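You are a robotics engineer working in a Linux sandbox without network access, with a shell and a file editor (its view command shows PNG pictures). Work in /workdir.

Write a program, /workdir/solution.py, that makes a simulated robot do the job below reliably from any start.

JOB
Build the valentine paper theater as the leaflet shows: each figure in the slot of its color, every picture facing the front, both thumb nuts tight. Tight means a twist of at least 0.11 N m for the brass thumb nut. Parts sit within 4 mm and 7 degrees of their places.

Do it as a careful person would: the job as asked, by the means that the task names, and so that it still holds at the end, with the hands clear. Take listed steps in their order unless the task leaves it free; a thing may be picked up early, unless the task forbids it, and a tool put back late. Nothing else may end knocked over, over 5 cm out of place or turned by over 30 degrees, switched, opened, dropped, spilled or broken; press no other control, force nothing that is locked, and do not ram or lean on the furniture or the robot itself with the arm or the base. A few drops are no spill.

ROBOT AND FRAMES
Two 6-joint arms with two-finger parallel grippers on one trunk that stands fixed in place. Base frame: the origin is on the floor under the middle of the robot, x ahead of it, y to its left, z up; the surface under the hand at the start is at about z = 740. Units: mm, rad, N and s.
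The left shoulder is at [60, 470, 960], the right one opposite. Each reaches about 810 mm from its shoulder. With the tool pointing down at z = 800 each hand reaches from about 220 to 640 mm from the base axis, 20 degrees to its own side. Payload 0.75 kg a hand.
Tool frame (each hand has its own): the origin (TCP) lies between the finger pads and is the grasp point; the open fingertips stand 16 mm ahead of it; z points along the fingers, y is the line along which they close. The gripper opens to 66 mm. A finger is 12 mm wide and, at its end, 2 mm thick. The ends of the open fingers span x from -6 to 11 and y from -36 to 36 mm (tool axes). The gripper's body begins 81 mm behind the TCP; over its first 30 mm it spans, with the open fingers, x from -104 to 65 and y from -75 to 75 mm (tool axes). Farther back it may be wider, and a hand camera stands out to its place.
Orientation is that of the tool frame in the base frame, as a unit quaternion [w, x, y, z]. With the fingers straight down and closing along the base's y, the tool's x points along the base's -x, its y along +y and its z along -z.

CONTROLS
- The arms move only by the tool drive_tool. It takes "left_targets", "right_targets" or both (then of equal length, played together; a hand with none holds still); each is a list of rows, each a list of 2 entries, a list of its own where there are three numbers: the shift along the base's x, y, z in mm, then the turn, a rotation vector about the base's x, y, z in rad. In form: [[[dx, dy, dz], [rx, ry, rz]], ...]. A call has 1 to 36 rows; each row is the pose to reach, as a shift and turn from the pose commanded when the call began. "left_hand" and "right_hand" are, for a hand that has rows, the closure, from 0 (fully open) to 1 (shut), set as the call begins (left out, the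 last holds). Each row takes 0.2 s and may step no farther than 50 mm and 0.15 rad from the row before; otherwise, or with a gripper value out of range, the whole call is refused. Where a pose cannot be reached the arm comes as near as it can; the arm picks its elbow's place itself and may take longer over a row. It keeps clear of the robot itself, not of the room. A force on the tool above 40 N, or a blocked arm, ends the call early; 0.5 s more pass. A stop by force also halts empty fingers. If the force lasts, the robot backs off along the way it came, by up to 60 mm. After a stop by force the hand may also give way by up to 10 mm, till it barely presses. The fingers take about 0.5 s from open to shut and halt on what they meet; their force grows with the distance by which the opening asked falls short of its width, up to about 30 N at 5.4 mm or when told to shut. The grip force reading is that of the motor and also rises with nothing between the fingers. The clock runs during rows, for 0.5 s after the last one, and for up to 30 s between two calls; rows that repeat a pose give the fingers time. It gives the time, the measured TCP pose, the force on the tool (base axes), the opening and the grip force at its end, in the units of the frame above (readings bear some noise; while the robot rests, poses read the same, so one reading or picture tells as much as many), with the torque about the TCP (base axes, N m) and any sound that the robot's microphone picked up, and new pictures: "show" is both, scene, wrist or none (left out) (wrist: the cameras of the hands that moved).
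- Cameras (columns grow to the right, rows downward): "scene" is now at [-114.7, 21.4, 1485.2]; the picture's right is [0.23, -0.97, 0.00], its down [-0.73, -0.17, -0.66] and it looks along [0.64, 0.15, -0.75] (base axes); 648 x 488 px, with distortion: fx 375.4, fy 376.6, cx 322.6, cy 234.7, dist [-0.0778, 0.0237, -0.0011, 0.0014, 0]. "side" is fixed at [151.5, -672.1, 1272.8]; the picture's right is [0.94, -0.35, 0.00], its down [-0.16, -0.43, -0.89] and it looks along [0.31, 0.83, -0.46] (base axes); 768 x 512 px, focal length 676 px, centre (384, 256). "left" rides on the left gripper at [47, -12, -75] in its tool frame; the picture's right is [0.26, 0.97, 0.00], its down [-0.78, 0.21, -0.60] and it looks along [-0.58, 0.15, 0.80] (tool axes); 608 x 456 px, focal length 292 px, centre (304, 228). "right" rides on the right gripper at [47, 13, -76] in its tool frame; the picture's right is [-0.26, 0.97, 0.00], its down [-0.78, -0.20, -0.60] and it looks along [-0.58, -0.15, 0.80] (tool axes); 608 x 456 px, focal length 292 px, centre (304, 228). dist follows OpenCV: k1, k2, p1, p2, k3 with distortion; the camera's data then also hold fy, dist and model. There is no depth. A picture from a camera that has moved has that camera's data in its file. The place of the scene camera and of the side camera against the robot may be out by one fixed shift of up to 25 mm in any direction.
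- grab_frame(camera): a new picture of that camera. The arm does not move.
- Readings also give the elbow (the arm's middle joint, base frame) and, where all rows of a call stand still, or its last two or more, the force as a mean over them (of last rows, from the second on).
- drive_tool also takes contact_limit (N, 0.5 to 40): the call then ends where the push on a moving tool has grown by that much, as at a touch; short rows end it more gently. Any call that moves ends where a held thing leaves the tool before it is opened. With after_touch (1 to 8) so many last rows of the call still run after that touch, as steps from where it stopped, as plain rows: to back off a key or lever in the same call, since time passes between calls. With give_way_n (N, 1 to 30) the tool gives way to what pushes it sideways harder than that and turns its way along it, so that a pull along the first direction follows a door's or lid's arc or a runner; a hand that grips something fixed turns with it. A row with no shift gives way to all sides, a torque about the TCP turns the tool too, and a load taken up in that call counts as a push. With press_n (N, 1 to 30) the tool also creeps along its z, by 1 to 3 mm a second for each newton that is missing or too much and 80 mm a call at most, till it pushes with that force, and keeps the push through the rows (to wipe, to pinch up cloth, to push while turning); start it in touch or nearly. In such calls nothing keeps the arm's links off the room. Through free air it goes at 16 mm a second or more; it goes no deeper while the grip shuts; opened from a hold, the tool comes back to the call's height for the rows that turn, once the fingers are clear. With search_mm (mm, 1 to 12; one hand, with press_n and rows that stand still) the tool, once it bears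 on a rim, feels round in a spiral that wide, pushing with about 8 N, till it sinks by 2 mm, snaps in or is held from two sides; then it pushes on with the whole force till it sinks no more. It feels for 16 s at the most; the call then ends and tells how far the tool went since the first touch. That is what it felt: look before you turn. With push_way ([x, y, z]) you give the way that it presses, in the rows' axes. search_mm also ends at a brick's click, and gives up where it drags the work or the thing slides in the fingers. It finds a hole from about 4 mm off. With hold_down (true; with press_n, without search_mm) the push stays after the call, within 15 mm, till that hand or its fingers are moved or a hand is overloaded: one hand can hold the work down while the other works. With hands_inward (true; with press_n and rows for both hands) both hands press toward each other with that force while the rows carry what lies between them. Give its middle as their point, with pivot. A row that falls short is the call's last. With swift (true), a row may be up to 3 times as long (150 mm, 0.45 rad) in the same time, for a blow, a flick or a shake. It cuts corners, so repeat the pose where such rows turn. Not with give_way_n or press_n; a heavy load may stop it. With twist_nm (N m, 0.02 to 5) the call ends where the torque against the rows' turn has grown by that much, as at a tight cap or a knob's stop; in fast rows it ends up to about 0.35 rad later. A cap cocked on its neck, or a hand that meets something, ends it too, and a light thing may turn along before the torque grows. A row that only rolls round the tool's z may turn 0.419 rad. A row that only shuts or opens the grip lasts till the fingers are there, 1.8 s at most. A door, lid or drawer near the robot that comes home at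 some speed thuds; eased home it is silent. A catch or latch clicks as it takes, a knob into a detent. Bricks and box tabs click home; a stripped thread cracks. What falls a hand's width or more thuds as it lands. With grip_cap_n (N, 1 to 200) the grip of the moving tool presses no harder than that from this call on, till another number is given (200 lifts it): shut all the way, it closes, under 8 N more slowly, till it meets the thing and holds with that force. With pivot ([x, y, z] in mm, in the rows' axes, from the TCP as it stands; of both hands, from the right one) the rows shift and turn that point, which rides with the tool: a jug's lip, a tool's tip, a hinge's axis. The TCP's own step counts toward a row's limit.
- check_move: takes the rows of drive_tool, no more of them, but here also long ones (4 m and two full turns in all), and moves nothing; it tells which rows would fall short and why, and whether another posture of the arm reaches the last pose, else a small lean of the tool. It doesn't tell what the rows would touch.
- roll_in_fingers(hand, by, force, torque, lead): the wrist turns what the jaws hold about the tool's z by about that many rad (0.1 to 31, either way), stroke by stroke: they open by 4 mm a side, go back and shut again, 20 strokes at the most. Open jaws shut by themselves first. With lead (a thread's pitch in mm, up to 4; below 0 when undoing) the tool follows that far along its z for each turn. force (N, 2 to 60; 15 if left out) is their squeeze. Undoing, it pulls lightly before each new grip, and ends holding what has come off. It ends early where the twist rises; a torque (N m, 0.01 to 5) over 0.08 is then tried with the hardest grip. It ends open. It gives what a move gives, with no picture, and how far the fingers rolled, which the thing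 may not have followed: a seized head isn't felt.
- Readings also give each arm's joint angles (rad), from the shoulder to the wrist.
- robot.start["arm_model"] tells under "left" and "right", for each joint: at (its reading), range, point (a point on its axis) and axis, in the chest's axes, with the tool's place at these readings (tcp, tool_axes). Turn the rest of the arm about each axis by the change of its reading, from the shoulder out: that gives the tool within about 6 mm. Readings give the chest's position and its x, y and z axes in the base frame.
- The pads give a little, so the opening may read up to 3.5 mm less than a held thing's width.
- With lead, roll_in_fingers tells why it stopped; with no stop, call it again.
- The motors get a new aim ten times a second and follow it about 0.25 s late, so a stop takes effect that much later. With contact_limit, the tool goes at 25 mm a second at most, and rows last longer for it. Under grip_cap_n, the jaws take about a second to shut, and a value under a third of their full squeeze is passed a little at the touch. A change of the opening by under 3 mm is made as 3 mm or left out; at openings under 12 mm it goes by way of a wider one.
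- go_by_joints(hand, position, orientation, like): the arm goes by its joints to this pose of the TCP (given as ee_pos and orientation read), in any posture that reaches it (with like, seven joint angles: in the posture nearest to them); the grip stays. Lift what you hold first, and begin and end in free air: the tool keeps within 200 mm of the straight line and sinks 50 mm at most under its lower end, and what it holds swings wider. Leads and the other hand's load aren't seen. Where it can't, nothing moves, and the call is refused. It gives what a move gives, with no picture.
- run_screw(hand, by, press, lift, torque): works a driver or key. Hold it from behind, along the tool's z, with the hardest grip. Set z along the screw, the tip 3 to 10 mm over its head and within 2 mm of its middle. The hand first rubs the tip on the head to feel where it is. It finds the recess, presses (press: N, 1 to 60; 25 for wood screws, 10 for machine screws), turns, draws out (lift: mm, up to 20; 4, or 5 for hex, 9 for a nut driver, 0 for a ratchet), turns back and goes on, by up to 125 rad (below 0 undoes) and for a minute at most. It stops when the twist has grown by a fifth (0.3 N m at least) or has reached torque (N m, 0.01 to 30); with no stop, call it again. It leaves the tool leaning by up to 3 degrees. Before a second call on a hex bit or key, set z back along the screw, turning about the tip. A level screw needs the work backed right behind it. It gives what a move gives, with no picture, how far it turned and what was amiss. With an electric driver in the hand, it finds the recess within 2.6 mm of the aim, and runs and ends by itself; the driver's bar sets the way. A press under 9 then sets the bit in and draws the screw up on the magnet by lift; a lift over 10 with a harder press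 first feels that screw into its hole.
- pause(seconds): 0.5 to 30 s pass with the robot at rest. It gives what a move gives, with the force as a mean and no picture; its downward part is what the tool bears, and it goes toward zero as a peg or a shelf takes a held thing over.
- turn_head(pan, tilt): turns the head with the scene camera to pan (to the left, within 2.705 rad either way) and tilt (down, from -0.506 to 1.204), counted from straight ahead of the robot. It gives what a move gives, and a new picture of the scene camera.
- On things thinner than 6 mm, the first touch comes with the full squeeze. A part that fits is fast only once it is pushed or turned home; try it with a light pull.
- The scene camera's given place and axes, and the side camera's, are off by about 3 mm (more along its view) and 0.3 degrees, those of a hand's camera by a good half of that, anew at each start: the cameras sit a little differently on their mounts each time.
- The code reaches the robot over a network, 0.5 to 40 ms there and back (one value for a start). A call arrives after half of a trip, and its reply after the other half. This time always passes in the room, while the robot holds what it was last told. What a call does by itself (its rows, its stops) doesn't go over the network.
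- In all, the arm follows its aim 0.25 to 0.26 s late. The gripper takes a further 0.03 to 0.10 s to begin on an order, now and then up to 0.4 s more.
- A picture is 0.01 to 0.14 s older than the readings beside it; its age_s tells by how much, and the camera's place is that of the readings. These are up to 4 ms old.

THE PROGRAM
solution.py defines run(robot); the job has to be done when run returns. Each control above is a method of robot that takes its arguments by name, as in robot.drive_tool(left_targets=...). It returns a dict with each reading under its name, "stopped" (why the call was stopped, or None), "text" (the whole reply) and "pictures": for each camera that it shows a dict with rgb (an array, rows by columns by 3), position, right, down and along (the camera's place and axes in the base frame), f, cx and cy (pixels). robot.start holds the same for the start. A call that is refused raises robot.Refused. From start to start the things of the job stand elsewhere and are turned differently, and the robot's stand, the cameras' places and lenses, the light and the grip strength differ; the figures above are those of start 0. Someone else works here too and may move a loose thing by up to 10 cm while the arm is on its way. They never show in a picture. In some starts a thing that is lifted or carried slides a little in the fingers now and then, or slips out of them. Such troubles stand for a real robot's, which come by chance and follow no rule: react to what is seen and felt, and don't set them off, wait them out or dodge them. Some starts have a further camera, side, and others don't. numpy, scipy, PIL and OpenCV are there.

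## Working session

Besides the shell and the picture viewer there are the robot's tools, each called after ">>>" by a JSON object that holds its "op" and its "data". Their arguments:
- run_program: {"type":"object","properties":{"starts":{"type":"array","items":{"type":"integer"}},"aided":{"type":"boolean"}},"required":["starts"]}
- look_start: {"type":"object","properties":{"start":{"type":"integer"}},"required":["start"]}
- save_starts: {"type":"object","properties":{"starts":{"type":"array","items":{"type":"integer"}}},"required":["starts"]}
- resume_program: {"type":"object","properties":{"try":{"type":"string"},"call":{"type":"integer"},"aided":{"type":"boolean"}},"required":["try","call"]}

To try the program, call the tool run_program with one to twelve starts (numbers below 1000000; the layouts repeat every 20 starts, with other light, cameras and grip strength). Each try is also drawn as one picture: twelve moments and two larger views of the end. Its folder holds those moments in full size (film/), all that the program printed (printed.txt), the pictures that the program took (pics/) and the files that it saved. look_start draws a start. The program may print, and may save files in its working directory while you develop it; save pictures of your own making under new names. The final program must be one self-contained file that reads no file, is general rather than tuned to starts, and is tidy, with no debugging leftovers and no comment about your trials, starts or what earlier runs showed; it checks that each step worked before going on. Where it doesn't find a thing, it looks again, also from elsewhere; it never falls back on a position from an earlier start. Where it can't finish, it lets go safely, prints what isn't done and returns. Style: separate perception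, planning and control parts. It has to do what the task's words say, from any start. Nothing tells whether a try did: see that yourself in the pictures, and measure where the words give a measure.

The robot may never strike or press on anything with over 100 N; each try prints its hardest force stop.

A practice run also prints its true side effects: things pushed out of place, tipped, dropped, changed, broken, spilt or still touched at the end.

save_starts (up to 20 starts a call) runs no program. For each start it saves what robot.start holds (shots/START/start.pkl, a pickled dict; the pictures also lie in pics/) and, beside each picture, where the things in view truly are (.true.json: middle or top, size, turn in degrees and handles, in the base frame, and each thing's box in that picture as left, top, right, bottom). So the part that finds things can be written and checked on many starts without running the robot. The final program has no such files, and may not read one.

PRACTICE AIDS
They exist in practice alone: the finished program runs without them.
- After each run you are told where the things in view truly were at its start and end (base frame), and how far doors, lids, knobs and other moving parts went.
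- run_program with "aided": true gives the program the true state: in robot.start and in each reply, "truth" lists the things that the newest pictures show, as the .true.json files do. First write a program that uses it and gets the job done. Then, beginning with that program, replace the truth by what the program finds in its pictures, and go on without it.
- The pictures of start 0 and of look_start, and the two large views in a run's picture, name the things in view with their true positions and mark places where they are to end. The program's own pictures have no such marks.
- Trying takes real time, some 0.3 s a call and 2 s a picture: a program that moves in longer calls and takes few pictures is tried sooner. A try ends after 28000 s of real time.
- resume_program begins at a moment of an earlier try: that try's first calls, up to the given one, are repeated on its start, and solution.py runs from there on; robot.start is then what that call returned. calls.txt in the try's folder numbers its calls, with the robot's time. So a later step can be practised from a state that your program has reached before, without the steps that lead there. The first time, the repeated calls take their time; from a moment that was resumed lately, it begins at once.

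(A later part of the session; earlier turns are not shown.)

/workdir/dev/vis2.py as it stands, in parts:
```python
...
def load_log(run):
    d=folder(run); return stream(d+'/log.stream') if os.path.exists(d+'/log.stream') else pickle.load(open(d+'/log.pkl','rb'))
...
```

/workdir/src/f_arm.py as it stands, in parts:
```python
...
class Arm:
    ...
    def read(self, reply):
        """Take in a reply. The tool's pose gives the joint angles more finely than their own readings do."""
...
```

>>> {"op": "run_program", "data": {"starts": [204,205,206,208,210,212,213,214,215,216,217,219], "aided": true}}

```text
start 204: the program ran to its end; ended at 1585 s after 776 calls; force stops 0; side effects: none; picture: runs/026_start204/film.png
truly, at the start (base frame, mm): grooved side wall middle [535.0, 171.0, 826.0], turned -90.0 degrees; grooved side wall middle [535.0, -125.0, 826.0], turned 90.0 degrees; blue sky flat middle [590.0, -249.0, 810.0], turned -90.0 degrees; green garden flat middle [492.0, 295.0, 810.0], turned -90.0 degrees; pink hearts flat middle [490.0, -249.0, 810.0], turned -90.0 degrees; red curtain flat middle [590.0, 295.0, 810.0], turned -90.0 degrees; bear figure middle [390.0, -287.0, 790.0], turned -90.0 degrees; puppy figure middle [390.0, 332.0, 792.0], turned -90.0 degrees; lamb figure middle [355.0, 258.0, 786.0], turned -90.0 degrees; mail box figure middle [355.0, -212.0, 781.0], turned -90.0 degrees; yellow flower bush middle [390.0, -132.0, 768.0], turned -90.0 degrees; theater roof middle [289.0, 35.0, 756.0], turned 82.0 degrees; heart crest middle [390.0, 178.0, 783.0], turned -90.0 degrees; brass thumb nut middle [351.0, 184.0, 754.0], turned -56.0 degrees; brass thumb nut middle [334.0, -129.0, 754.0], turned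 -134.0 degrees; blue project board middle [460.0, 23.0, 752.0], turned -90.0 degrees
truly, at the end (base frame, mm): grooved side wall middle [503.0, 89.0, 826.0], turned -91.0 degrees; grooved side wall middle [500.0, -52.0, 826.0], turned 89.0 degrees; blue sky flat middle [538.0, 17.0, 823.0], turned -91.0 degrees; green garden flat middle [514.0, 18.0, 823.0], turned -91.0 degrees; pink hearts flat middle [490.0, 18.0, 823.0], turned -91.0 degrees; red curtain flat middle [466.0, 19.0, 823.0], turned -91.0 degrees; bear figure middle [503.0, 38.0, 792.0], turned -91.0 degrees; puppy figure middle [503.0, -2.0, 794.0], turned -91.0 degrees; lamb figure middle [526.0, 15.0, 788.0], turned -91.0 degrees; mail box figure middle [479.0, 62.0, 783.0], turned -91.0 degrees; yellow flower bush middle [449.0, -11.0, 770.0], turned -91.0 degrees; theater roof middle [502.0, 18.0, 893.0], turned -91.0 degrees; heart crest middle [502.0, 18.0, 924.0], turned -91.0 degrees; brass thumb nut middle [503.0, 91.0, 897.0], turned -118.0 degrees; brass thumb nut middle [500.0, -55.0, 897.0], turned -104.0 degrees
The theater is built.

start 205: the program ran to its end; ended at 1666 s after 823 calls; force stops 0; side effects: none; picture: runs/026_start205/film.png
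truly, at the start (base frame, mm): grooved side wall middle [585.0, 171.0, 826.0], turned -90.0 degrees; grooved side wall middle [585.0, -125.0, 826.0], turned 90.0 degrees; blue sky flat middle [640.0, -249.0, 810.0], turned -90.0 degrees; green garden flat middle [542.0, 295.0, 810.0], turned -90.0 degrees; pink hearts flat middle [540.0, -249.0, 810.0], turned -90.0 degrees; red curtain flat middle [640.0, 295.0, 810.0], turned -90.0 degrees; bear figure middle [440.0, -287.0, 790.0], turned -90.0 degrees; puppy figure middle [440.0, 332.0, 792.0], turned -90.0 degrees; lamb figure middle [405.0, 258.0, 786.0], turned -90.0 degrees; mail box figure middle [405.0, -212.0, 781.0], turned -90.0 degrees; yellow flower bush middle [440.0, -132.0, 768.0], turned -90.0 degrees; theater roof middle [390.0, 56.0, 765.0], turned 13.0 degrees; heart crest middle [440.0, 178.0, 783.0], turned -90.0 degrees; brass thumb nut middle [370.0, 223.0, 754.0], turned 120.0 degrees; brass thumb nut middle [380.0, -112.0, 754.0], turned -90.0 degrees; blue project board middle [510.0, 23.0, 752.0], turned -90.0 degrees
truly, at the end (base frame, mm): grooved side wall middle [556.0, 94.0, 826.0], turned -93.0 degrees; grooved side wall middle [549.0, -47.0, 826.0], turned 87.0 degrees; blue sky flat middle [589.0, 21.0, 823.0], turned -93.0 degrees; green garden flat middle [565.0, 23.0, 823.0], turned -93.0 degrees; pink hearts flat middle [541.0, 24.0, 823.0], turned -93.0 degrees; red curtain flat middle [517.0, 26.0, 823.0], turned -93.0 degrees; bear figure middle [554.0, 43.0, 792.0], turned -93.0 degrees; puppy figure middle [551.0, 3.0, 794.0], turned -93.0 degrees; lamb figure middle [577.0, 20.0, 788.0], turned -93.0 degrees; mail box figure middle [531.0, 67.0, 783.0], turned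 -93.0 degrees; yellow flower bush middle [499.0, -4.0, 770.0], turned -93.0 degrees; theater roof middle [553.0, 23.0, 893.0], turned 87.0 degrees; heart crest middle [553.0, 23.0, 924.0], turned -93.0 degrees; brass thumb nut middle [557.0, 96.0, 897.0], turned 78.0 degrees; brass thumb nut middle [549.0, -50.0, 897.0], turned -134.0 degrees
The theater is built.

start 206: the program ran to its end; ended at 2166 s after 1142 calls; force stops 0; side effects: none; picture: runs/026_start206/film.png
truly, at the start (base frame, mm): grooved side wall middle [635.0, 121.0, 826.0], turned -90.0 degrees; grooved side wall middle [635.0, -175.0, 826.0], turned 90.0 degrees; blue sky flat middle [690.0, -299.0, 810.0], turned -90.0 degrees; green garden flat middle [592.0, 245.0, 810.0], turned -90.0 degrees; pink hearts flat middle [590.0, -299.0, 810.0], turned -90.0 degrees; red curtain flat middle [690.0, 245.0, 810.0], turned -90.0 degrees; bear figure middle [490.0, -337.0, 790.0], turned -90.0 degrees; puppy figure middle [490.0, 282.0, 792.0], turned -90.0 degrees; lamb figure middle [455.0, 208.0, 786.0], turned -90.0 degrees; mail box figure middle [455.0, -262.0, 781.0], turned -90.0 degrees; yellow flower bush middle [490.0, -182.0, 768.0], turned -90.0 degrees; theater roof middle [469.0, -28.0, 766.0], turned -105.0 degrees; heart crest middle [490.0, 128.0, 783.0], turned -90.0 degrees; brass thumb nut middle [430.0, 108.0, 754.0], turned -90.0 degrees; brass thumb nut middle [415.0, -206.0, 754.0], turned -153.0 degrees; blue project board middle [560.0, -27.0, 752.0], turned -90.0 degrees
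truly, at the end (base frame, mm): grooved side wall middle [611.0, 50.0, 826.0], turned -88.0 degrees; grooved side wall middle [617.0, -91.0, 826.0], turned 92.0 degrees; blue sky flat middle [695.0, -299.0, 810.0], turned -90.0 degrees; green garden flat middle [626.0, -20.0, 823.0], turned -88.0 degrees; pink hearts flat middle [602.0, -21.0, 823.0], turned -88.0 degrees; red curtain flat middle [694.0, 246.0, 810.0], turned -90.0 degrees; bear figure middle [613.0, -1.0, 792.0], turned -88.0 degrees; puppy figure middle [615.0, -42.0, 794.0], turned -87.0 degrees; lamb figure middle [638.0, -22.0, 788.0], turned -88.0 degrees; mail box figure middle [588.0, 21.0, 783.0], turned -88.0 degrees; yellow flower bush middle [563.0, -53.0, 770.0], turned -88.0 degrees; theater roof middle [615.0, -21.0, 893.0], turned -87.0 degrees; heart crest middle [614.0, -21.0, 924.0], turned -87.0 degrees; brass thumb nut middle [611.0, 52.0, 897.0], turned 140.0 degrees; brass thumb nut middle [617.0, -94.0, 897.0], turned -83.0 degrees
Trouble: the blue flat left the fingers
Trouble: the blue flat is not to be seen
Trouble: the blue flat is not to be seen
Trouble: the blue flat is not to be seen
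Trouble: the blue flat is not to be seen
GAVE UP blue flat
Trouble: the red flat left the fingers
Trouble: the red flat is not to be seen
Trouble: the red flat is not to be seen
Trouble: the red flat is not to be seen
Trouble: the red flat is not to be seen
GAVE UP red flat
Not done: blue flat, red flat

start 208: the program ran to its end; ended at 1451 s after 735 calls; force stops 0; side effects: none; picture: runs/026_start208/film.png
truly, at the start (base frame, mm): grooved side wall middle [535.0, 121.0, 826.0], turned -90.0 degrees; grooved side wall middle [535.0, -175.0, 826.0], turned 90.0 degrees; blue sky flat middle [590.0, -299.0, 810.0], turned -90.0 degrees; green garden flat middle [492.0, 245.0, 810.0], turned -90.0 degrees; pink hearts flat middle [490.0, -299.0, 810.0], turned -90.0 degrees; red curtain flat middle [590.0, 245.0, 810.0], turned -90.0 degrees; bear figure middle [390.0, -337.0, 790.0], turned -90.0 degrees; puppy figure middle [390.0, 282.0, 792.0], turned -90.0 degrees; lamb figure middle [355.0, 208.0, 786.0], turned -90.0 degrees; mail box figure middle [355.0, -262.0, 781.0], turned -90.0 degrees; yellow flower bush middle [390.0, -182.0, 768.0], turned -90.0 degrees; theater roof middle [360.0, -27.0, 766.0], turned -90.0 degrees; heart crest middle [390.0, 128.0, 783.0], turned -90.0 degrees; brass thumb nut middle [330.0, 108.0, 754.0], turned -90.0 degrees; brass thumb nut middle [330.0, -162.0, 754.0], turned -90.0 degrees; blue project board middle [460.0, -27.0, 752.0], turned -90.0 degrees
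truly, at the end (base frame, mm): grooved side wall middle [503.0, 38.0, 826.0], turned -92.0 degrees; grooved side wall middle [499.0, -103.0, 826.0], turned 88.0 degrees; blue sky flat middle [537.0, -33.0, 823.0], turned -92.0 degrees; green garden flat middle [513.0, -33.0, 823.0], turned -92.0 degrees; pink hearts flat middle [489.0, -32.0, 823.0], turned -92.0 degrees; red curtain flat middle [465.0, -31.0, 823.0], turned -92.0 degrees; bear figure middle [501.0, -12.0, 792.0], turned -92.0 degrees; puppy figure middle [500.0, -53.0, 794.0], turned -92.0 degrees; lamb figure middle [525.0, -35.0, 788.0], turned -92.0 degrees; mail box figure middle [478.0, 11.0, 783.0], turned -92.0 degrees; yellow flower bush middle [448.0, -60.0, 770.0], turned -92.0 degrees; theater roof middle [500.0, -32.0, 893.0], turned -91.0 degrees; heart crest middle [500.0, -31.0, 924.0], turned -91.0 degrees; brass thumb nut middle [503.0, 41.0, 897.0], turned -134.0 degrees; brass thumb nut middle [499.0, -106.0, 897.0], turned -152.0 degrees
The theater is built.

start 210: the program ran to its end; ended at 1433 s after 740 calls; force stops 0; side effects: none; picture: runs/026_start210/film.png
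truly, at the start (base frame, mm): grooved side wall middle [585.0, 171.0, 826.0], turned -90.0 degrees; grooved side wall middle [585.0, -125.0, 826.0], turned 90.0 degrees; blue sky flat middle [640.0, -249.0, 810.0], turned -90.0 degrees; green garden flat middle [542.0, 295.0, 810.0], turned -90.0 degrees; pink hearts flat middle [540.0, -249.0, 810.0], turned -90.0 degrees; red curtain flat middle [640.0, 295.0, 810.0], turned -90.0 degrees; bear figure middle [440.0, -287.0, 790.0], turned -90.0 degrees; puppy figure middle [440.0, 332.0, 792.0], turned -90.0 degrees; lamb figure middle [405.0, 258.0, 786.0], turned -90.0 degrees; mail box figure middle [405.0, -212.0, 781.0], turned -90.0 degrees; yellow flower bush middle [440.0, -132.0, 768.0], turned -90.0 degrees; theater roof middle [410.0, 23.0, 766.0], turned -90.0 degrees; heart crest middle [440.0, 178.0, 783.0], turned -90.0 degrees; brass thumb nut middle [391.0, 146.0, 754.0], turned 144.0 degrees; brass thumb nut middle [377.0, -159.0, 754.0], turned 98.0 degrees; blue project board middle [510.0, 23.0, 752.0], turned -90.0 degrees
truly, at the end (base frame, mm): grooved side wall middle [555.0, 90.0, 826.0], turned -92.0 degrees; grooved side wall middle [551.0, -52.0, 826.0], turned 89.0 degrees; blue sky flat middle [589.0, 19.0, 823.0], turned -91.0 degrees; green garden flat middle [565.0, 19.0, 823.0], turned -91.0 degrees; pink hearts flat middle [541.0, 20.0, 823.0], turned -91.0 degrees; red curtain flat middle [517.0, 20.0, 823.0], turned -91.0 degrees; bear figure middle [553.0, 38.0, 792.0], turned -91.0 degrees; puppy figure middle [552.0, -2.0, 794.0], turned -91.0 degrees; lamb figure middle [577.0, 16.0, 788.0], turned -91.0 degrees; mail box figure middle [530.0, 62.0, 783.0],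 turned -92.0 degrees; yellow flower bush middle [397.0, -172.0, 756.0], turned -153.0 degrees; theater roof middle [553.0, 20.0, 893.0], turned -91.0 degrees; heart crest middle [553.0, 20.0, 924.0], turned -91.0 degrees; brass thumb nut middle [555.0, 92.0, 897.0], turned 62.0 degrees; brass thumb nut middle [378.0, -157.0, 754.0], turned 103.0 degrees
Trouble: the left arm stopped: out of reach
Trouble: the left arm stopped: out of reach
Trouble: the left arm stopped: out of reach
Trouble: the left arm stopped: out of reach
Trouble: the left arm stopped: out of reach
GAVE UP right nut
Trouble: the right arm stopped: stopped in row 6 (right hand): the held thing left the tool; the commanded pose is now the measured one
Trouble: the bush is not where it was seen
Trouble: the bush is not where it was seen
Trouble: the bush is not where it was seen
Trouble: the bush is not where it was seen
GAVE UP bush
Not done: right nut, bush

start 212: the program ran to its end; ended at 1482 s after 754 calls; force stops 0; side effects: none; picture: runs/026_start212/film.png
truly, at the start (base frame, mm): grooved side wall middle [535.0, 121.0, 826.0], turned -90.0 degrees; grooved side wall middle [535.0, -175.0, 826.0], turned 90.0 degrees; blue sky flat middle [590.0, -299.0, 810.0], turned -90.0 degrees; green garden flat middle [492.0, 245.0, 810.0], turned -90.0 degrees; pink hearts flat middle [490.0, -299.0, 810.0], turned -90.0 degrees; red curtain flat middle [590.0, 245.0, 810.0], turned -90.0 degrees; bear figure middle [390.0, -337.0, 790.0], turned -90.0 degrees; puppy figure middle [390.0, 282.0, 792.0], turned -90.0 degrees; lamb figure middle [355.0, 208.0, 786.0], turned -90.0 degrees; mail box figure middle [355.0, -262.0, 781.0], turned -90.0 degrees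; yellow flower bush middle [390.0, -182.0, 768.0], turned -90.0 degrees; theater roof middle [360.0, -27.0, 766.0], turned -90.0 degrees; heart crest middle [390.0, 128.0, 783.0], turned -90.0 degrees; brass thumb nut middle [330.0, 108.0, 754.0], turned -90.0 degrees; brass thumb nut middle [330.0, -162.0, 754.0], turned -90.0 degrees; blue project board middle [460.0, -27.0, 752.0], turned -90.0 degrees
truly, at the end (base frame, mm): grooved side wall middle [504.0, 39.0, 826.0], turned -92.0 degrees; grooved side wall middle [500.0, -103.0, 826.0], turned 88.0 degrees; blue sky flat middle [538.0, -33.0, 823.0], turned -92.0 degrees; green garden flat middle [514.0, -32.0, 823.0], turned -92.0 degrees; pink hearts flat middle [490.0, -31.0, 823.0], turned -92.0 degrees; red curtain flat middle [466.0, -30.0, 823.0], turned -92.0 degrees; bear figure middle [502.0, -12.0, 792.0], turned -92.0 degrees; puppy figure middle [501.0, -53.0, 794.0], turned -92.0 degrees; lamb figure middle [526.0, -35.0, 788.0], turned -92.0 degrees; mail box figure middle [479.0, 12.0, 783.0], turned -91.0 degrees; yellow flower bush middle [449.0, -60.0, 770.0], turned -92.0 degrees; theater roof middle [503.0, -32.0, 893.0], turned -91.0 degrees; heart crest middle [503.0, -32.0, 924.0], turned -92.0 degrees; brass thumb nut middle [504.0, 41.0, 897.0], turned -132.0 degrees; brass thumb nut middle [500.0, -105.0, 897.0], turned -149.0 degrees
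The theater is built.

start 213: the program ran to its end; ended at 1516 s after 772 calls; force stops 0; side effects: none; picture: runs/026_start213/film.png
truly, at the start (base frame, mm): grooved side wall middle [535.0, 121.0, 826.0], turned -90.0 degrees; grooved side wall middle [535.0, -175.0, 826.0], turned 90.0 degrees; blue sky flat middle [590.0, -299.0, 810.0], turned -90.0 degrees; green garden flat middle [492.0, 245.0, 810.0], turned -90.0 degrees; pink hearts flat middle [490.0, -299.0, 810.0], turned -90.0 degrees; red curtain flat middle [590.0, 245.0, 810.0], turned -90.0 degrees; bear figure middle [390.0, -337.0, 790.0], turned -90.0 degrees; puppy figure middle [390.0, 282.0, 792.0], turned -90.0 degrees; lamb figure middle [355.0, 208.0, 786.0], turned -90.0 degrees; mail box figure middle [355.0, -262.0, 781.0], turned -90.0 degrees; yellow flower bush middle [390.0, -182.0, 768.0], turned -90.0 degrees; theater roof middle [360.0, -27.0, 766.0], turned -90.0 degrees; heart crest middle [390.0, 128.0, 783.0], turned -90.0 degrees; brass thumb nut middle [323.0, 118.0, 754.0], turned -54.0 degrees; brass thumb nut middle [330.0, -162.0, 754.0], turned -90.0 degrees; blue project board middle [460.0, -27.0, 752.0], turned -90.0 degrees
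truly, at the end (base frame, mm): grooved side wall middle [506.0, 44.0, 826.0], turned -90.0 degrees; grooved side wall middle [506.0, -97.0, 826.0], turned 89.0 degrees; blue sky flat middle [542.0, -27.0, 823.0], turned -90.0 degrees; green garden flat middle [518.0, -27.0, 823.0], turned -90.0 degrees; pink hearts flat middle [494.0, -26.0, 823.0], turned -90.0 degrees; red curtain flat middle [470.0, -27.0, 823.0], turned -90.0 degrees; bear figure middle [506.0, -7.0, 792.0], turned -90.0 degrees; puppy figure middle [506.0, -48.0, 794.0], turned -90.0 degrees; lamb figure middle [530.0, -29.0, 788.0], turned -90.0 degrees; mail box figure middle [482.0, 16.0, 783.0], turned -90.0 degrees; yellow flower bush middle [453.0, -56.0, 770.0], turned -90.0 degrees; theater roof middle [506.0, -26.0, 893.0], turned -90.0 degrees; heart crest middle [506.0, -26.0, 924.0], turned -90.0 degrees; brass thumb nut middle [506.0, 47.0, 897.0], turned -70.0 degrees; brass thumb nut middle [506.0, -100.0, 897.0], turned -78.0 degrees
Trouble: the right arm stopped: stopped in row 7 (right hand): the held thing left the tool; the commanded pose is now the measured one
The theater is built.

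start 214: the program ran to its end; ended at 1723 s after 858 calls; force stops 0; side effects: none; picture: runs/026_start214/film.png
truly, at the start (base frame, mm): grooved side wall middle [585.0, 171.0, 826.0], turned -90.0 degrees; grooved side wall middle [585.0, -125.0, 826.0], turned 90.0 degrees; blue sky flat middle [640.0, -249.0, 810.0], turned -90.0 degrees; green garden flat middle [542.0, 295.0, 810.0], turned -90.0 degrees; pink hearts flat middle [540.0, -249.0, 810.0], turned -90.0 degrees; red curtain flat middle [640.0, 295.0, 810.0], turned -90.0 degrees; bear figure middle [440.0, -287.0, 790.0], turned -90.0 degrees; puppy figure middle [440.0, 332.0, 792.0], turned -90.0 degrees; lamb figure middle [405.0, 258.0, 786.0], turned -90.0 degrees; mail box figure middle [405.0, -212.0, 781.0], turned -90.0 degrees; yellow flower bush middle [440.0, -132.0, 768.0], turned -90.0 degrees; theater roof middle [410.0, 23.0, 766.0], turned -90.0 degrees; heart crest middle [440.0, 178.0, 783.0], turned -90.0 degrees; brass thumb nut middle [380.0, 158.0, 754.0], turned -90.0 degrees; brass thumb nut middle [385.0, -150.0, 754.0], turned -34.0 degrees; blue project board middle [510.0, 23.0, 752.0], turned -90.0 degrees
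truly, at the end (base frame, mm): grooved side wall middle [554.0, 86.0, 826.0], turned -97.0 degrees; grooved side wall middle [537.0, -54.0, 826.0], turned 83.0 degrees; blue sky flat middle [581.0, 12.0, 823.0], turned -97.0 degrees; green garden flat middle [557.0, 15.0, 823.0], turned -97.0 degrees; pink hearts flat middle [534.0, 18.0, 823.0], turned -97.0 degrees; red curtain flat middle [511.0, 21.0, 823.0], turned -97.0 degrees; bear figure middle [548.0, 36.0, 792.0], turned -97.0 degrees; puppy figure middle [543.0, -5.0, 794.0], turned -97.0 degrees; lamb figure middle [569.0, 11.0, 788.0], turned -97.0 degrees; mail box figure middle [527.0, 62.0, 783.0], turned -97.0 degrees; yellow flower bush middle [490.0, -7.0, 770.0], turned -97.0 degrees; theater roof middle [547.0, 16.0, 893.0], turned -97.0 degrees; heart crest middle [547.0, 16.0, 924.0], turned -97.0 degrees; brass thumb nut middle [555.0, 89.0, 897.0], turned -138.0 degrees; brass thumb nut middle [537.0, -56.0, 897.0], turned -56.0 degrees
Trouble: the left arm stopped: stopped in row 7 (left hand): the held thing left the tool; the commanded pose is now the measured one
The theater is built.

start 215: the program ran to its end; ended at 2135 s after 1077 calls; force stops 0; side effects: none; picture: runs/026_start215/film.png
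truly, at the start (base frame, mm): grooved side wall middle [635.0, 121.0, 826.0], turned -90.0 degrees; grooved side wall middle [635.0, -175.0, 826.0], turned 90.0 degrees; blue sky flat middle [690.0, -299.0, 810.0], turned -90.0 degrees; green garden flat middle [592.0, 245.0, 810.0], turned -90.0 degrees; pink hearts flat middle [590.0, -299.0, 810.0], turned -90.0 degrees; red curtain flat middle [690.0, 245.0, 810.0], turned -90.0 degrees; bear figure middle [490.0, -337.0, 790.0], turned -90.0 degrees; puppy figure middle [490.0, 282.0, 792.0], turned -90.0 degrees; lamb figure middle [455.0, 208.0, 786.0], turned -90.0 degrees; mail box figure middle [455.0, -262.0, 781.0], turned -90.0 degrees; yellow flower bush middle [490.0, -182.0, 768.0], turned -90.0 degrees; theater roof middle [460.0, -27.0, 766.0], turned -90.0 degrees; heart crest middle [490.0, 128.0, 783.0], turned -90.0 degrees; brass thumb nut middle [425.0, 142.0, 754.0], turned -119.0 degrees; brass thumb nut middle [430.0, -162.0, 754.0], turned -90.0 degrees; blue project board middle [560.0, -27.0, 752.0], turned -90.0 degrees
truly, at the end (base frame, mm): grooved side wall middle [609.0, 58.0, 826.0], turned -84.0 degrees; grooved side wall middle [625.0, -83.0, 826.0], turned 96.0 degrees; blue sky flat middle [690.0, -295.0, 810.0], turned -89.0 degrees; green garden flat middle [630.0, -11.0, 823.0], turned -84.0 degrees; pink hearts flat middle [606.0, -13.0, 823.0], turned -83.0 degrees; red curtain flat middle [679.0, 249.0, 810.0], turned -89.0 degrees; bear figure middle [615.0, 7.0, 792.0], turned -84.0 degrees; puppy figure middle [620.0, -33.0, 794.0], turned -83.0 degrees; lamb figure middle [642.0, -12.0, 788.0], turned -84.0 degrees; mail box figure middle [589.0, 27.0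, 783.0], turned -84.0 degrees; yellow flower bush middle [569.0, -48.0, 770.0], turned -84.0 degrees; theater roof middle [617.0, -13.0, 893.0], turned -84.0 degrees; heart crest middle [617.0, -13.0, 924.0], turned -84.0 degrees; brass thumb nut middle [609.0, 60.0, 897.0], turned 156.0 degrees; brass thumb nut middle [626.0, -85.0, 897.0], turned -127.0 degrees
Trouble: no hand can bring the blue flat to its place
Trouble: no hand can bring the blue flat to its place
Trouble: no hand can bring the blue flat to its place
Trouble: no hand can bring the blue flat to its place
Trouble: no hand can bring the blue flat to its place
GAVE UP blue flat
Trouble: the red flat left the fingers
Trouble: the red flat left the fingers
Trouble: the red flat is not to be seen
Trouble: the red flat is not to be seen
Trouble: the red flat is not to be seen
GAVE UP red flat
Trouble: the right arm stopped: out of reach
Not done: blue flat, red flat

start 216: the program ran to its end; ended at 1495 s after 750 calls; force stops 0; side effects: none; picture: runs/026_start216/film.png
truly, at the start (base frame, mm): grooved side wall middle [535.0, 221.0, 826.0], turned -90.0 degrees; grooved side wall middle [535.0, -75.0, 826.0], turned 90.0 degrees; blue sky flat middle [590.0, -199.0, 810.0], turned -90.0 degrees; green garden flat middle [492.0, 345.0, 810.0], turned -90.0 degrees; pink hearts flat middle [490.0, -199.0, 810.0], turned -90.0 degrees; red curtain flat middle [590.0, 345.0, 810.0], turned -90.0 degrees; bear figure middle [390.0, -237.0, 790.0], turned -90.0 degrees; puppy figure middle [390.0, 382.0, 792.0], turned -90.0 degrees; lamb figure middle [355.0, 308.0, 786.0], turned -90.0 degrees; mail box figure middle [355.0, -162.0, 781.0], turned -90.0 degrees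; yellow flower bush middle [390.0, -82.0, 768.0], turned -90.0 degrees; theater roof middle [360.0, 73.0, 766.0], turned -90.0 degrees; heart crest middle [390.0, 228.0, 783.0], turned -90.0 degrees; brass thumb nut middle [310.0, 247.0, 754.0], turned 109.0 degrees; brass thumb nut middle [323.0, -106.0, 754.0], turned -30.0 degrees; blue project board middle [460.0, 73.0, 752.0], turned -90.0 degrees
truly, at the end (base frame, mm): grooved side wall middle [507.0, 146.0, 826.0], turned -92.0 degrees; grooved side wall middle [503.0, 4.0, 826.0], turned 88.0 degrees; blue sky flat middle [541.0, 74.0, 823.0], turned -92.0 degrees; green garden flat middle [517.0, 75.0, 823.0], turned -92.0 degrees; pink hearts flat middle [493.0, 75.0, 823.0], turned -92.0 degrees; red curtain flat middle [469.0, 76.0, 823.0], turned -92.0 degrees; bear figure middle [505.0, 94.0, 792.0], turned -92.0 degrees; puppy figure middle [504.0, 54.0, 794.0], turned -92.0 degrees; lamb figure middle [528.0, 72.0, 788.0], turned -92.0 degrees; mail box figure middle [482.0, 118.0, 783.0], turned -91.0 degrees; yellow flower bush middle [452.0, 46.0, 770.0], turned -92.0 degrees; theater roof middle [505.0, 76.0, 893.0], turned -91.0 degrees; heart crest middle [506.0, 75.0, 924.0], turned -91.0 degrees; brass thumb nut middle [507.0, 149.0, 897.0], turned 70.0 degrees; brass thumb nut middle [503.0, 2.0, 897.0], turned -48.0 degrees
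The theater is built.

start 217: the program ran to its end; ended at 1798 s after 903 calls; force stops 0; side effects: none; picture: runs/026_start217/film.png
truly, at the start (base frame, mm): grooved side wall middle [635.0, 171.0, 826.0], turned -90.0 degrees; grooved side wall middle [635.0, -125.0, 826.0], turned 90.0 degrees; blue sky flat middle [690.0, -249.0, 810.0], turned -90.0 degrees; green garden flat middle [592.0, 295.0, 810.0], turned -90.0 degrees; pink hearts flat middle [590.0, -249.0, 810.0], turned -90.0 degrees; red curtain flat middle [690.0, 295.0, 810.0], turned -90.0 degrees; bear figure middle [490.0, -287.0, 790.0], turned -90.0 degrees; puppy figure middle [490.0, 332.0, 792.0], turned -90.0 degrees; lamb figure middle [455.0, 258.0, 786.0], turned -90.0 degrees; mail box figure middle [455.0, -212.0, 781.0], turned -90.0 degrees; yellow flower bush middle [490.0, -132.0, 768.0], turned -90.0 degrees; theater roof middle [438.0, 21.0, 763.0], turned 45.0 degrees; heart crest middle [490.0, 178.0, 783.0], turned -90.0 degrees; brass thumb nut middle [410.0, 148.0, 754.0], turned 148.0 degrees; brass thumb nut middle [430.0, -112.0, 754.0], turned -90.0 degrees; blue project board middle [560.0, 23.0, 752.0], turned -90.0 degrees
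truly, at the end (base frame, mm): grooved side wall middle [627.0, 27.0, 826.0], turned -111.0 degrees; grooved side wall middle [577.0, -105.0, 826.0], turned 69.0 degrees; blue sky flat middle [636.0, -51.0, 823.0], turned -111.0 degrees; green garden flat middle [613.0, -43.0, 823.0], turned -111.0 degrees; pink hearts flat middle [591.0, -34.0, 823.0], turned -111.0 degrees; red curtain flat middle [569.0, -25.0, 823.0], turned -111.0 degrees; bear figure middle [609.0, -20.0, 792.0], turned -111.0 degrees; puppy figure middle [595.0, -58.0, 794.0], turned -111.0 degrees; lamb figure middle [624.0, -49.0, 788.0], turned -111.0 degrees; mail box figure middle [595.0, 10.0, 783.0], turned -111.0 degrees; yellow flower bush middle [491.0, -155.0, 768.0], turned -90.0 degrees; theater roof middle [603.0, -39.0, 893.0], turned 69.0 degrees; heart crest middle [493.0, 155.0, 783.0], turned -90.0 degrees; brass thumb nut middle [628.0, 30.0, 897.0], turned 93.0 degrees; brass thumb nut middle [576.0, -107.0, 897.0], turned -120.0 degrees
Trouble: the left arm stopped: stopped in row 9 (left hand): the held thing left the tool; the commanded pose is now the measured one
Trouble: no hand can bring the bush to its place
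Trouble: no hand can bring the bush to its place
Trouble: no hand can bring the bush to its place
Trouble: no hand can bring the bush to its place
Trouble: no hand can bring the bush to its place
GAVE UP bush
Trouble: no hand can bring the heart to its place
Trouble: no hand can bring the heart to its place
Trouble: no hand can bring the heart to its place
Trouble: no hand can bring the heart to its place
Trouble: no hand can bring the heart to its place
GAVE UP heart
Not done: bush, heart

start 219: the program ran to its end; ended at 1845 s after 917 calls; force stops 0; side effects: none; picture: runs/026_start219/film.png
truly, at the start (base frame, mm): grooved side wall middle [535.0, 221.0, 826.0], turned -90.0 degrees; grooved side wall middle [535.0, -75.0, 826.0], turned 90.0 degrees; blue sky flat middle [590.0, -199.0, 810.0], turned -90.0 degrees; green garden flat middle [492.0, 345.0, 810.0], turned -90.0 degrees; pink hearts flat middle [490.0, -199.0, 810.0], turned -90.0 degrees; red curtain flat middle [590.0, 345.0, 810.0], turned -90.0 degrees; bear figure middle [390.0, -237.0, 790.0], turned -90.0 degrees; puppy figure middle [390.0, 382.0, 792.0], turned -90.0 degrees; lamb figure middle [355.0, 308.0, 786.0], turned -90.0 degrees; mail box figure middle [355.0, -162.0, 781.0], turned -90.0 degrees; yellow flower bush middle [390.0, -82.0, 768.0], turned -90.0 degrees; theater roof middle [341.0, 119.0, 766.0], turned -20.0 degrees; heart crest middle [390.0, 228.0, 783.0], turned -90.0 degrees; brass thumb nut middle [359.0, 255.0, 754.0], turned 133.0 degrees; brass thumb nut middle [339.0, -96.0, 754.0], turned -170.0 degrees; blue project board middle [460.0, 73.0, 752.0], turned -90.0 degrees
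truly, at the end (base frame, mm): grooved side wall middle [509.0, 138.0, 826.0], turned -102.0 degrees; grooved side wall middle [480.0, 0.0, 826.0], turned 78.0 degrees; blue sky flat middle [529.0, 61.0, 823.0], turned -102.0 degrees; green garden flat middle [506.0, 67.0, 823.0], turned -102.0 degrees; pink hearts flat middle [482.0, 72.0, 823.0], turned -102.0 degrees; red curtain flat middle [459.0, 76.0, 823.0], turned -102.0 degrees; bear figure middle [498.0, 88.0, 792.0], turned -102.0 degrees; puppy figure middle [489.0, 48.0, 794.0], turned -102.0 degrees; lamb figure middle [517.0, 62.0, 788.0], turned -102.0 degrees; mail box figure middle [479.0, 116.0, 783.0], turned -102.0 degrees; yellow flower bush middle [437.0, 50.0, 770.0], turned -102.0 degrees; theater roof middle [494.0, 69.0, 893.0], turned 79.0 degrees; heart crest middle [494.0, 68.0, 924.0], turned -101.0 degrees; brass thumb nut middle [509.0, 140.0, 897.0], turned 108.0 degrees; brass thumb nut middle [479.0, -3.0, 897.0], turned -144.0 degrees
Trouble: the left arm stopped: stopped in row 6 (left hand): the held thing left the tool; the commanded pose is now the measured one
Trouble: the left arm stopped: stopped in row 8 (left hand): the held thing left the tool; the commanded pose is now the measured one
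Trouble: the right arm stopped: stopped in row 7 (right hand): the held thing left the tool; the commanded pose is now the measured one
The theater is built.
```

```bash
cd /workdir; for s in 210 213 214 217 219; do echo == $s; grep -n "JOB\|TROUBLE\|PARK\|  closed" runs/026_start$s/out.txt | grep -B2 -A1 "left the tool" | cut -c1-130; done
```

```text
== 210
362:638 JOB bush right 1.59 tilt 50.0 sweep 0.0 drop 0 skew 0
365:647   closed 56.5 [ 0.4 -0.1 -0.9 -0.3  0.2  0.2] [ 3.   4.1 -0.4]
376:650 TROUBLE the right arm stopped: stopped in row 6 (right hand): the held thing left the tool; the commanded pose is now the 
382:655 JOB bush right 1.59 tilt 50.0 sweep 0.0 drop 0 skew 0
== 213
300:565 JOB right nut right 0.75 tilt 0.0 sweep 144.0 drop 0 skew 0
303:573   closed 23.8 [ 0.1 -0.3  0.3 -0.1  0.2 -0.2] [1.1 1.5 0.2]
314:576 TROUBLE the right arm stopped: stopped in row 7 (right hand): the held thing left the tool; the commanded pose is now the 
320:581 JOB right nut right 0.75 tilt 0.0 sweep 144.0 drop 0 skew 0
== 214
213:422 JOB left nut left 2.29 tilt 16.0 sweep 36.0 drop 0 skew 0
216:431   closed 23.7 [-0.7  1.1 -0.  -0.2 -0.1 -0.2] [-3.4  4.4  2.5]
227:433 TROUBLE the left arm stopped: stopped in row 7 (left hand): the held thing left the tool; the commanded pose is now the me
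236:438 JOB left nut left 2.3 tilt 16.0 sweep 36.0 drop 0 skew 0
== 217
263:588 JOB left nut left 2.1 tilt 16.0 sweep 36.0 drop 0 skew 0
266:597   closed 23.9 [ 0.7 -1.1  0.4  0.   0.  -0. ] [-4.4  3.4  2.2]
365:752 TROUBLE the left arm stopped: stopped in row 9 (left hand): the held thing left the tool; the commanded pose is now the me
372:757 JOB right nut right 2.99 tilt 24.0 sweep 36.0 drop 0 skew 0
== 219
233:450 JOB roof left 0.11 tilt 20.0 sweep 0.0 drop 0 skew 0
236:463   closed 43.0 [ 0.7  1.4 -1.   0.4 -0.   0. ] [ 3.8 -6.2  0.1]
247:465 TROUBLE the left arm stopped: stopped in row 6 (left hand): the held thing left the tool; the commanded pose is now the me
259:470 JOB roof left 0.11 tilt 20.0 sweep 0.0 drop 0 skew 0
--
277:504 JOB left nut left 1.15 tilt 8.0 sweep 72.0 drop 0 skew 0
280:514   closed 23.0 [-1.3 -0.5 -0.   0.  -0.3 -0. ] [-1.5  1.4  2.2]
291:517 TROUBLE the left arm stopped: stopped in row 8 (left hand): the held thing left the tool; the commanded pose is now the me
300:522 JOB left nut left 1.08 tilt 0.0 sweep 144.0 drop 0 skew 0
--
341:631 JOB right nut right 1.88 tilt 16.0 sweep 36.0 drop 0 skew 0
344:638   closed 23.6 [-0.7 -0.4  0.6  0.1 -0.2  0.2] [-4.  -4.4  1.1]
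355:640 TROUBLE the right arm stopped: stopped in row 7 (right hand): the held thing left the tool; the commanded pose is now the 
361:645 JOB right nut right 1.88 tilt 16.0 sweep 36.0 drop 0 skew 0
```

```bash
cd /workdir; for s in 206 215; do echo == $s; grep "JOB\|TROUBLE\|PARK\|  closed\|PULL" runs/026_start$s/out.txt | sed -n '/right wall/,/JOB roof/p' | uniq -f1 | cut -c1-130; done
```

```text
== 206
478 JOB right wall right 0.17 tilt 35.0 sweep 0.0 drop 0 skew 0
486   closed 11.0 [ 1.2 -0.7  0.   0.  -0.   0. ] [10.3  6.4 -0.4]
506 JOB blue flat right 3.8 tilt 46.0 sweep 0.0 drop 5 skew 12
518   closed 4.2 [-0.1  1.2 -0.6 -0.4 -0.1 -0. ] [-11.9  -1.    2.1]
519 TROUBLE the blue flat left the fingers
524 TROUBLE the blue flat is not to be seen
531 PULL right [-44.8 -71.   33.1   0.  140.    0. ] [ 7. 65. 40.]
552 JOB green flat left 0.97 tilt 42.0 sweep 0.0 drop 10 skew 0
561   closed 2.0 [ 1.4  0.5 -0.   0.1  0.3  0.1] [10.7 -1.3  0.3]
586 PULL right [-44.8 -71.   33.1   0.  140.    0. ] [  7. -65. -40.]
612 JOB pink flat right 0.67 tilt 30.0 sweep 0.0 drop 5 skew 0
623   closed 2.0 [ 0.6  1.4 -0.4 -0.2  0.1  0.1] [9.8 0.9 0.2]
648 PULL left [-46.2  71.   52.4   0.  130.    0. ] [-5. 52. 30.]
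672 JOB red flat left 3.86 tilt 46.0 sweep 0.0 drop 10 skew 12
683   closed 5.1 [-0.2 -0.6 -0.3 -0.1  0.1  0.8] [4.9 1.6 4.8]
684 TROUBLE the red flat left the fingers
689 TROUBLE the red flat is not to be seen
696 JOB roof right 1.44 tilt 40.0 sweep 0.0 drop 0 skew 0
== 215
400 JOB right wall right 0.42 tilt 35.0 sweep 0.0 drop 0 skew 0
409   closed 11.0 [ 0.3  0.5 -0.3 -0.2 -0.1 -0.1] [-5.7 -3.9  1.7]
446 TROUBLE no hand can bring the blue flat to its place
461 JOB green flat left 1.7 tilt 46.0 sweep 0.0 drop 10 skew 0
470   closed 1.8 [ 0.7 -0.4 -0.5  0.4  0.1  0.4] [10.7 -1.7 -0.9]
497 PULL right [-46.2 -71.   32.4   0.  130.    0. ] [  7. -65. -40.]
522 JOB pink flat right 0.67 tilt 30.0 sweep 0.0 drop 5 skew 0
531   closed 1.8 [ 0.8  0.6  0.2  0.4  0.1 -0.2] [-9.7  0.1  0.5]
558 PULL right [-46.2 -71.   32.4   0.  130.    0. ] [-5. 52. 30.]
584 JOB red flat left 3.88 tilt 46.0 sweep 0.0 drop 10 skew 12
593   closed 4.8 [ 0.5  1.3  0.6 -0.1  0.2  0.5] [-4.9  3.7  3.7]
594 TROUBLE the red flat left the fingers
599 JOB red flat left 3.88 tilt 46.0 sweep 0.0 drop 10 skew 12
606   closed 5.1 [0.5 0.  0.6 0.3 0.4 1.1] [1.3 2.3 2.2]
607 TROUBLE the red flat left the fingers
612 TROUBLE the red flat is not to be seen
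617 JOB roof right 1.62 tilt 50.0 sweep 0.0 drop 0 skew 0
```

```bash
cd /workdir; cat > tmp/f.py <<'E'
exec(open('dev/vis2.py').read())
run,name,a,b=sys.argv[1],sys.argv[2],int(sys.argv[3]),int(sys.argv[4])
L=load_log(run)
for k in range(a,b):
    n,kw,r=L[k]
    t=[x for x in r.get('truth',[]) if name in str(x.get('name'))]
    h=[x for x in ('left','right') if x+'_targets' in kw]
    h=h[0] if h else kw.get('hand')
    print(k,n[:5],h or kw.get('camera'),len(kw.get(str(h)+'_targets',[])),np.round(kw[h+'_targets'][-1][0]) if h and h+'_targets' in kw else '', *([r.get(h+'_ee_pos'), r.get(h+'_gripper_width'), r.get(h+'_grip_force'),r.get(h+'_force')] if h else []), [(x['centre'],x['yaw'],x['tilt']) for x in t], (r.get('stopped') or '')[:20], [l for l in r.get('text','').split('\n') if 'sound' in l or 'thud' in l])
E
python3 tmp/f.py 026_start210 bush 646 654 | cut -c1-250;  python3 tmp/f.py 026_start213 nut 572 579 | cut -c1-250; python3 tmp/f.py 026_start219 roof 462 467 | cut -c1-250;  python3 tmp/f.py 026_start219 nut 513 519 | cut -c1-250; python3 tmp/f.py 026_start214 nut 430 435 | cut -c1-250; sed -n 358,366p runs/026_start217/out.txt | cut -c1-150
```

```text
646 drive right 3 [ 0. -6. -1.] [417.4, -113.6, 778.1] 66.0 0.1 [2.6, 6.2, -3.9] [([440.0, -132.0, 768.0], -90.0, 0)]  []
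647 drive right 3 [0. 0. 0.] [417.6, -114.2, 778.2] 56.5 32.8 [3.0, 4.1, -0.4] [([440.0, -131.0, 769.0], -90.0, 0)]  []
648 drive right 7 [ 1. -1. 26.] [418.7, -114.4, 804.1] 56.5 33.1 [2.8, 5.2, -5.1] [([441.0, -132.0, 794.0], -90.0, 0)]  []
649 drive right 9 [  4.  -1. 148.] [423.7, -114.6, 912.6] 0.0 20.3 [0.0, -0.3, 0.9] [([397.0, -172.0, 756.0], -153.0, 66)] stopped in row 6 (ri ['heard: thud']
650 go_by right 0  [423.7, -115.0, 912.6] 0.0 20.2 [-1.2, -2.1, -0.4] [([397.0, -172.0, 756.0], -153.0, 66)]  []
651 drive right 3 [0. 0. 0.] [423.6, -114.7, 912.6] 8.0 0.0 [0.7, 1.3, 0.1] [([397.0, -172.0, 756.0], -153.0, 66)]  []
652 drive right 7 [-32.  -2.  29.] [394.3, -114.9, 937.8] 8.0 0.1 [2.8, 5.7, -2.2] [([397.0, -172.0, 756.0], -153.0, 66)]  []
653 drive right 13 [-136. -225.   99.] [256.8, -336.5, 1049.3] 8.0 0.1 [2.9, 3.4, 2.0] [([397.0, -172.0, 756.0], -153.0, 66)]  []
572 drive right 3 [ 3. -2.  3.] [332.5, -163.7, 768.0] 41.7 0.2 [0.1, 2.0, 0.4] [([465.0, 46.0, 897.0], -80.0, 0), ([330.0, -162.0, 754.0], -90.0, 0)]  []
573 drive right 3 [0. 0. 0.] [332.9, -164.2, 768.0] 23.8 33.3 [1.1, 1.5, 0.2] [([465.0, 46.0, 897.0], -80.0, 0), ([330.0, -162.0, 754.0], -90.0, 0)]  []
574 drive right 7 [ 3.  4. 34.] [333.0, -164.9, 793.5] 23.8 32.5 [0.6, 0.7, -4.8] [([465.0, 46.0, 897.0], -80.0, 0), ([331.0, -163.0, 772.0], -90.0, 1)]  []
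575 drive right 11 [ -6.  -3. 160.] [331.0, -164.7, 898.9] 0.0 24.5 [0.9, 1.1, 1.0] [([465.0, 46.0, 897.0], -80.0, 0), ([330.0, -163.0, 754.0], -90.0, 0)] stopped in row 7 (ri []
576 go_by right 0  [330.8, -165.1, 898.9] 0.0 24.7 [-1.2, 0.0, -1.2] [([465.0, 46.0, 897.0], -80.0, 0), ([330.0, -163.0, 754.0], -90.0, 0)]  []
577 drive right 3 [0. 0. 0.] [330.5, -165.1, 898.9] 8.2 0.0 [-0.6, 0.1, -0.9] [([465.0, 46.0, 897.0], -80.0, 0), ([330.0, -163.0, 754.0], -90.0, 0)]  []
578 drive right 7 [ 0. -0. 46.] [329.5, -166.4, 938.7] 8.2 0.0 [0.2, 0.3, -3.7] [([465.0, 46.0, 897.0], -80.0, 0), ([330.0, -163.0, 754.0], -90.0, 0)]  []
462 drive left 3 [-2. -1. -0.] [310.7, 79.7, 775.8] 64.4 0.0 [3.7, -6.2, -3.7] [([309.0, 74.0, 758.0], 90.0, 0)]  []
463 drive left 3 [0. 0. 0.] [310.2, 80.0, 775.9] 43.0 22.7 [3.8, -6.2, 0.1] [([309.0, 75.0, 758.0], 90.0, 0)]  []
464 drive left 7 [ 1. -4. 29.] [310.3, 79.8, 798.5] 0.0 18.0 [-0.5, 1.5, -0.1] [([308.0, 76.0, 758.0], 90.0, 0)] stopped in row 6 (le []
465 go_by left 0  [310.1, 79.8, 798.5] 0.0 17.9 [-1.2, -0.1, -2.4] [([308.0, 76.0, 758.0], 90.0, 0)]  []
466 drive left 3 [0. 0. 0.] [309.9, 79.7, 798.5] 7.9 0.0 [-0.8, 0.0, -0.7] [([308.0, 76.0, 758.0], 90.0, 0)]  []
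513 drive left 3 [-3.  1. -9.] [361.2, 257.6, 767.5] 41.9 0.1 [-3.1, 3.0, 3.1] [([359.0, 255.0, 754.0], 133.0, 0), ([339.0, -96.0, 754.0], -170.0, 0)]  []
514 drive left 3 [0. 0. 0.] [362.2, 256.9, 767.7] 23.0 22.3 [-1.5, 1.4, 2.2] [([359.0, 254.0, 754.0], 133.0, 0), ([339.0, -96.0, 754.0], -170.0, 0)]  []
515 drive left 7 [ 2. -2. 33.] [360.0, 257.6, 791.3] 23.0 23.3 [-0.5, 1.0, -4.4] [([358.0, 255.0, 778.0], 133.0, 0), ([339.0, -96.0, 754.0], -170.0, 0)]  []
516 drive left 11 [ -4.   1. 161.] [360.1, 257.9, 918.6] 0.0 16.8 [-0.1, -1.0, 0.9] [([356.0, 256.0, 754.0], 142.0, 0), ([339.0, -96.0, 754.0], -170.0, 0)] stopped in row 8 (le ['heard: thud']
517 go_by left 0  [360.3, 257.6, 918.6] 0.0 16.4 [1.3, -2.0, -0.2] [([356.0, 256.0, 754.0], 142.0, 0), ([339.0, -96.0, 754.0], -170.0, 0)]  []
518 drive left 3 [0. 0. 0.] [360.7, 257.3, 918.6] 7.9 0.0 [1.2, -1.6, 0.7] [([356.0, 256.0, 754.0], 142.0, 0), ([339.0, -96.0, 754.0], -170.0, 0)]  []
430 drive left 3 [-1. -2. -0.] [382.1, 160.8, 765.6] 42.1 0.1 [-3.1, 3.9, 1.7] [([380.0, 158.0, 754.0], -90.0, 0), ([385.0, -150.0, 754.0], -34.0, 0)]  []
431 drive left 3 [0. 0. 0.] [382.5, 161.1, 765.6] 23.7 20.0 [-3.4, 4.4, 2.5] [([381.0, 159.0, 754.0], -91.0, 0), ([385.0, -150.0, 754.0], -34.0, 0)]  []
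432 drive left 7 [ 3. -3. 36.] [382.9, 159.3, 791.4] 0.0 14.7 [0.0, -0.8, 0.3] [([380.0, 158.0, 754.0], -99.0, 0), ([385.0, -150.0, 754.0], -34.0, 0)] stopped in row 7 (le []
433 go_by left 0  [383.0, 159.4, 791.4] 0.0 14.7 [2.8, -1.8, -1.6] [([380.0, 158.0, 754.0], -99.0, 0), ([385.0, -150.0, 754.0], -34.0, 0)]  []
434 drive left 3 [0. 0. 0.] [382.9, 158.9, 791.5] 8.0 0.2 [-0.1, -0.2, -1.2] [([380.0, 158.0, 754.0], -99.0, 0), ([385.0, -150.0, 754.0], -34.0, 0)]  []
left_orientation: [0.303, 0.441, 0.824, -0.189]
left_force: [-0.2, -0.7, -0.4]
left_ft_torque: [-0.07, -0.04, 0.07]
left_gripper_width: 0.0
left_grip_force: 23.7
left_joint angles: [0.7, 0.857, 0.0, 1.204, 0.56, 0.443, -0.714]
left_elbow: [263.2, 298.8,
752 TROUBLE the left arm stopped: stopped in row 9 (left hand): the held thing left the tool; the commanded pose is now the measured one
756    WIDE stage 0.25 0.56 [  2.7 -27.7  -0.    0.    0.    5.5]
```

```bash
cd /workdir; grep -v "candidate\|^left_\|^right_" runs/026_start210/out.txt | sed -n '/JOB left nut/,/JOB bush/p' | tail -n 32 | cut -c1-200
```

```text
564      back [ 0.17 -0.52  0.79] [ 0.66 -0.28  1.17] [-1.48  1.99 -5.29  2.18  4.23  0.98] [ 1.    1.   -1.    1.    1.   -0.33]
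566     stroke 6.46 height 0.0 [0.41 0.42] off [1.8 1.6 0.2] 23.2 [ 7.8 -8.4  1.9]
568     nut 0.05 [65.    0.71] 0.75 stage [ -3.3   0.5 764.    0.    0.   -0.2]
573   left [-0.2 -0.2  0.3  0.   0.   0. ] [0. 0.] [66.    0.84] stage [ -3.3   0.7 764.    0.    0.   -0.2]
574 glance [95.    0.67] [16.    0.91]
574 JOB right nut right 2.78 tilt 16.0 sweep 36.0 drop 0 skew 0
577   approach right nut [65.    0.88] 0.71
579   approach right nut [67.    0.88] 0.69
582   closed 22.4 [-0.9  0.4  0.3 -0.   0.3  0.2] [-2.3 -3.4  1.6]
586   lookout [-216.77  -33.89   16.19]
588 STOP left None time: 1129.8
589 TROUBLE the left arm stopped: out of reach
593    stage 0.6 [ -3.3   0.6 764.    0.    0.   -0.2]
595   lookout [-216.77  -33.89   16.19]
597 STOP left None time: 1155.0
598 TROUBLE the left arm stopped: out of reach
602    stage 0.59 [ -3.3   0.7 764.    0.    0.   -0.2]
604   lookout [-216.77  -33.89   16.19]
606 STOP left None time: 1180.7
607 TROUBLE the left arm stopped: out of reach
611    stage 0.57 [ -3.3   0.7 764.    0.    0.   -0.2]
613   lookout [-216.77  -33.89   16.19]
615 STOP left None time: 1206.1
616 TROUBLE the left arm stopped: out of reach
620    stage 0.59 [ -3.3   0.7 764.    0.    0.   -0.1]
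622   lookout [-216.77  -33.89   16.19]
624 STOP left None time: 1231.9
625 TROUBLE the left arm stopped: out of reach
625 GAVE UP right nut
636   put down [-131.8 -180.   748.1    0.    -0.1    0.1]
638 glance [89.   0.7] [15.    0.91]
638 JOB bush right 1.59 tilt 50.0 sweep 0.0 drop 0 skew 0
```

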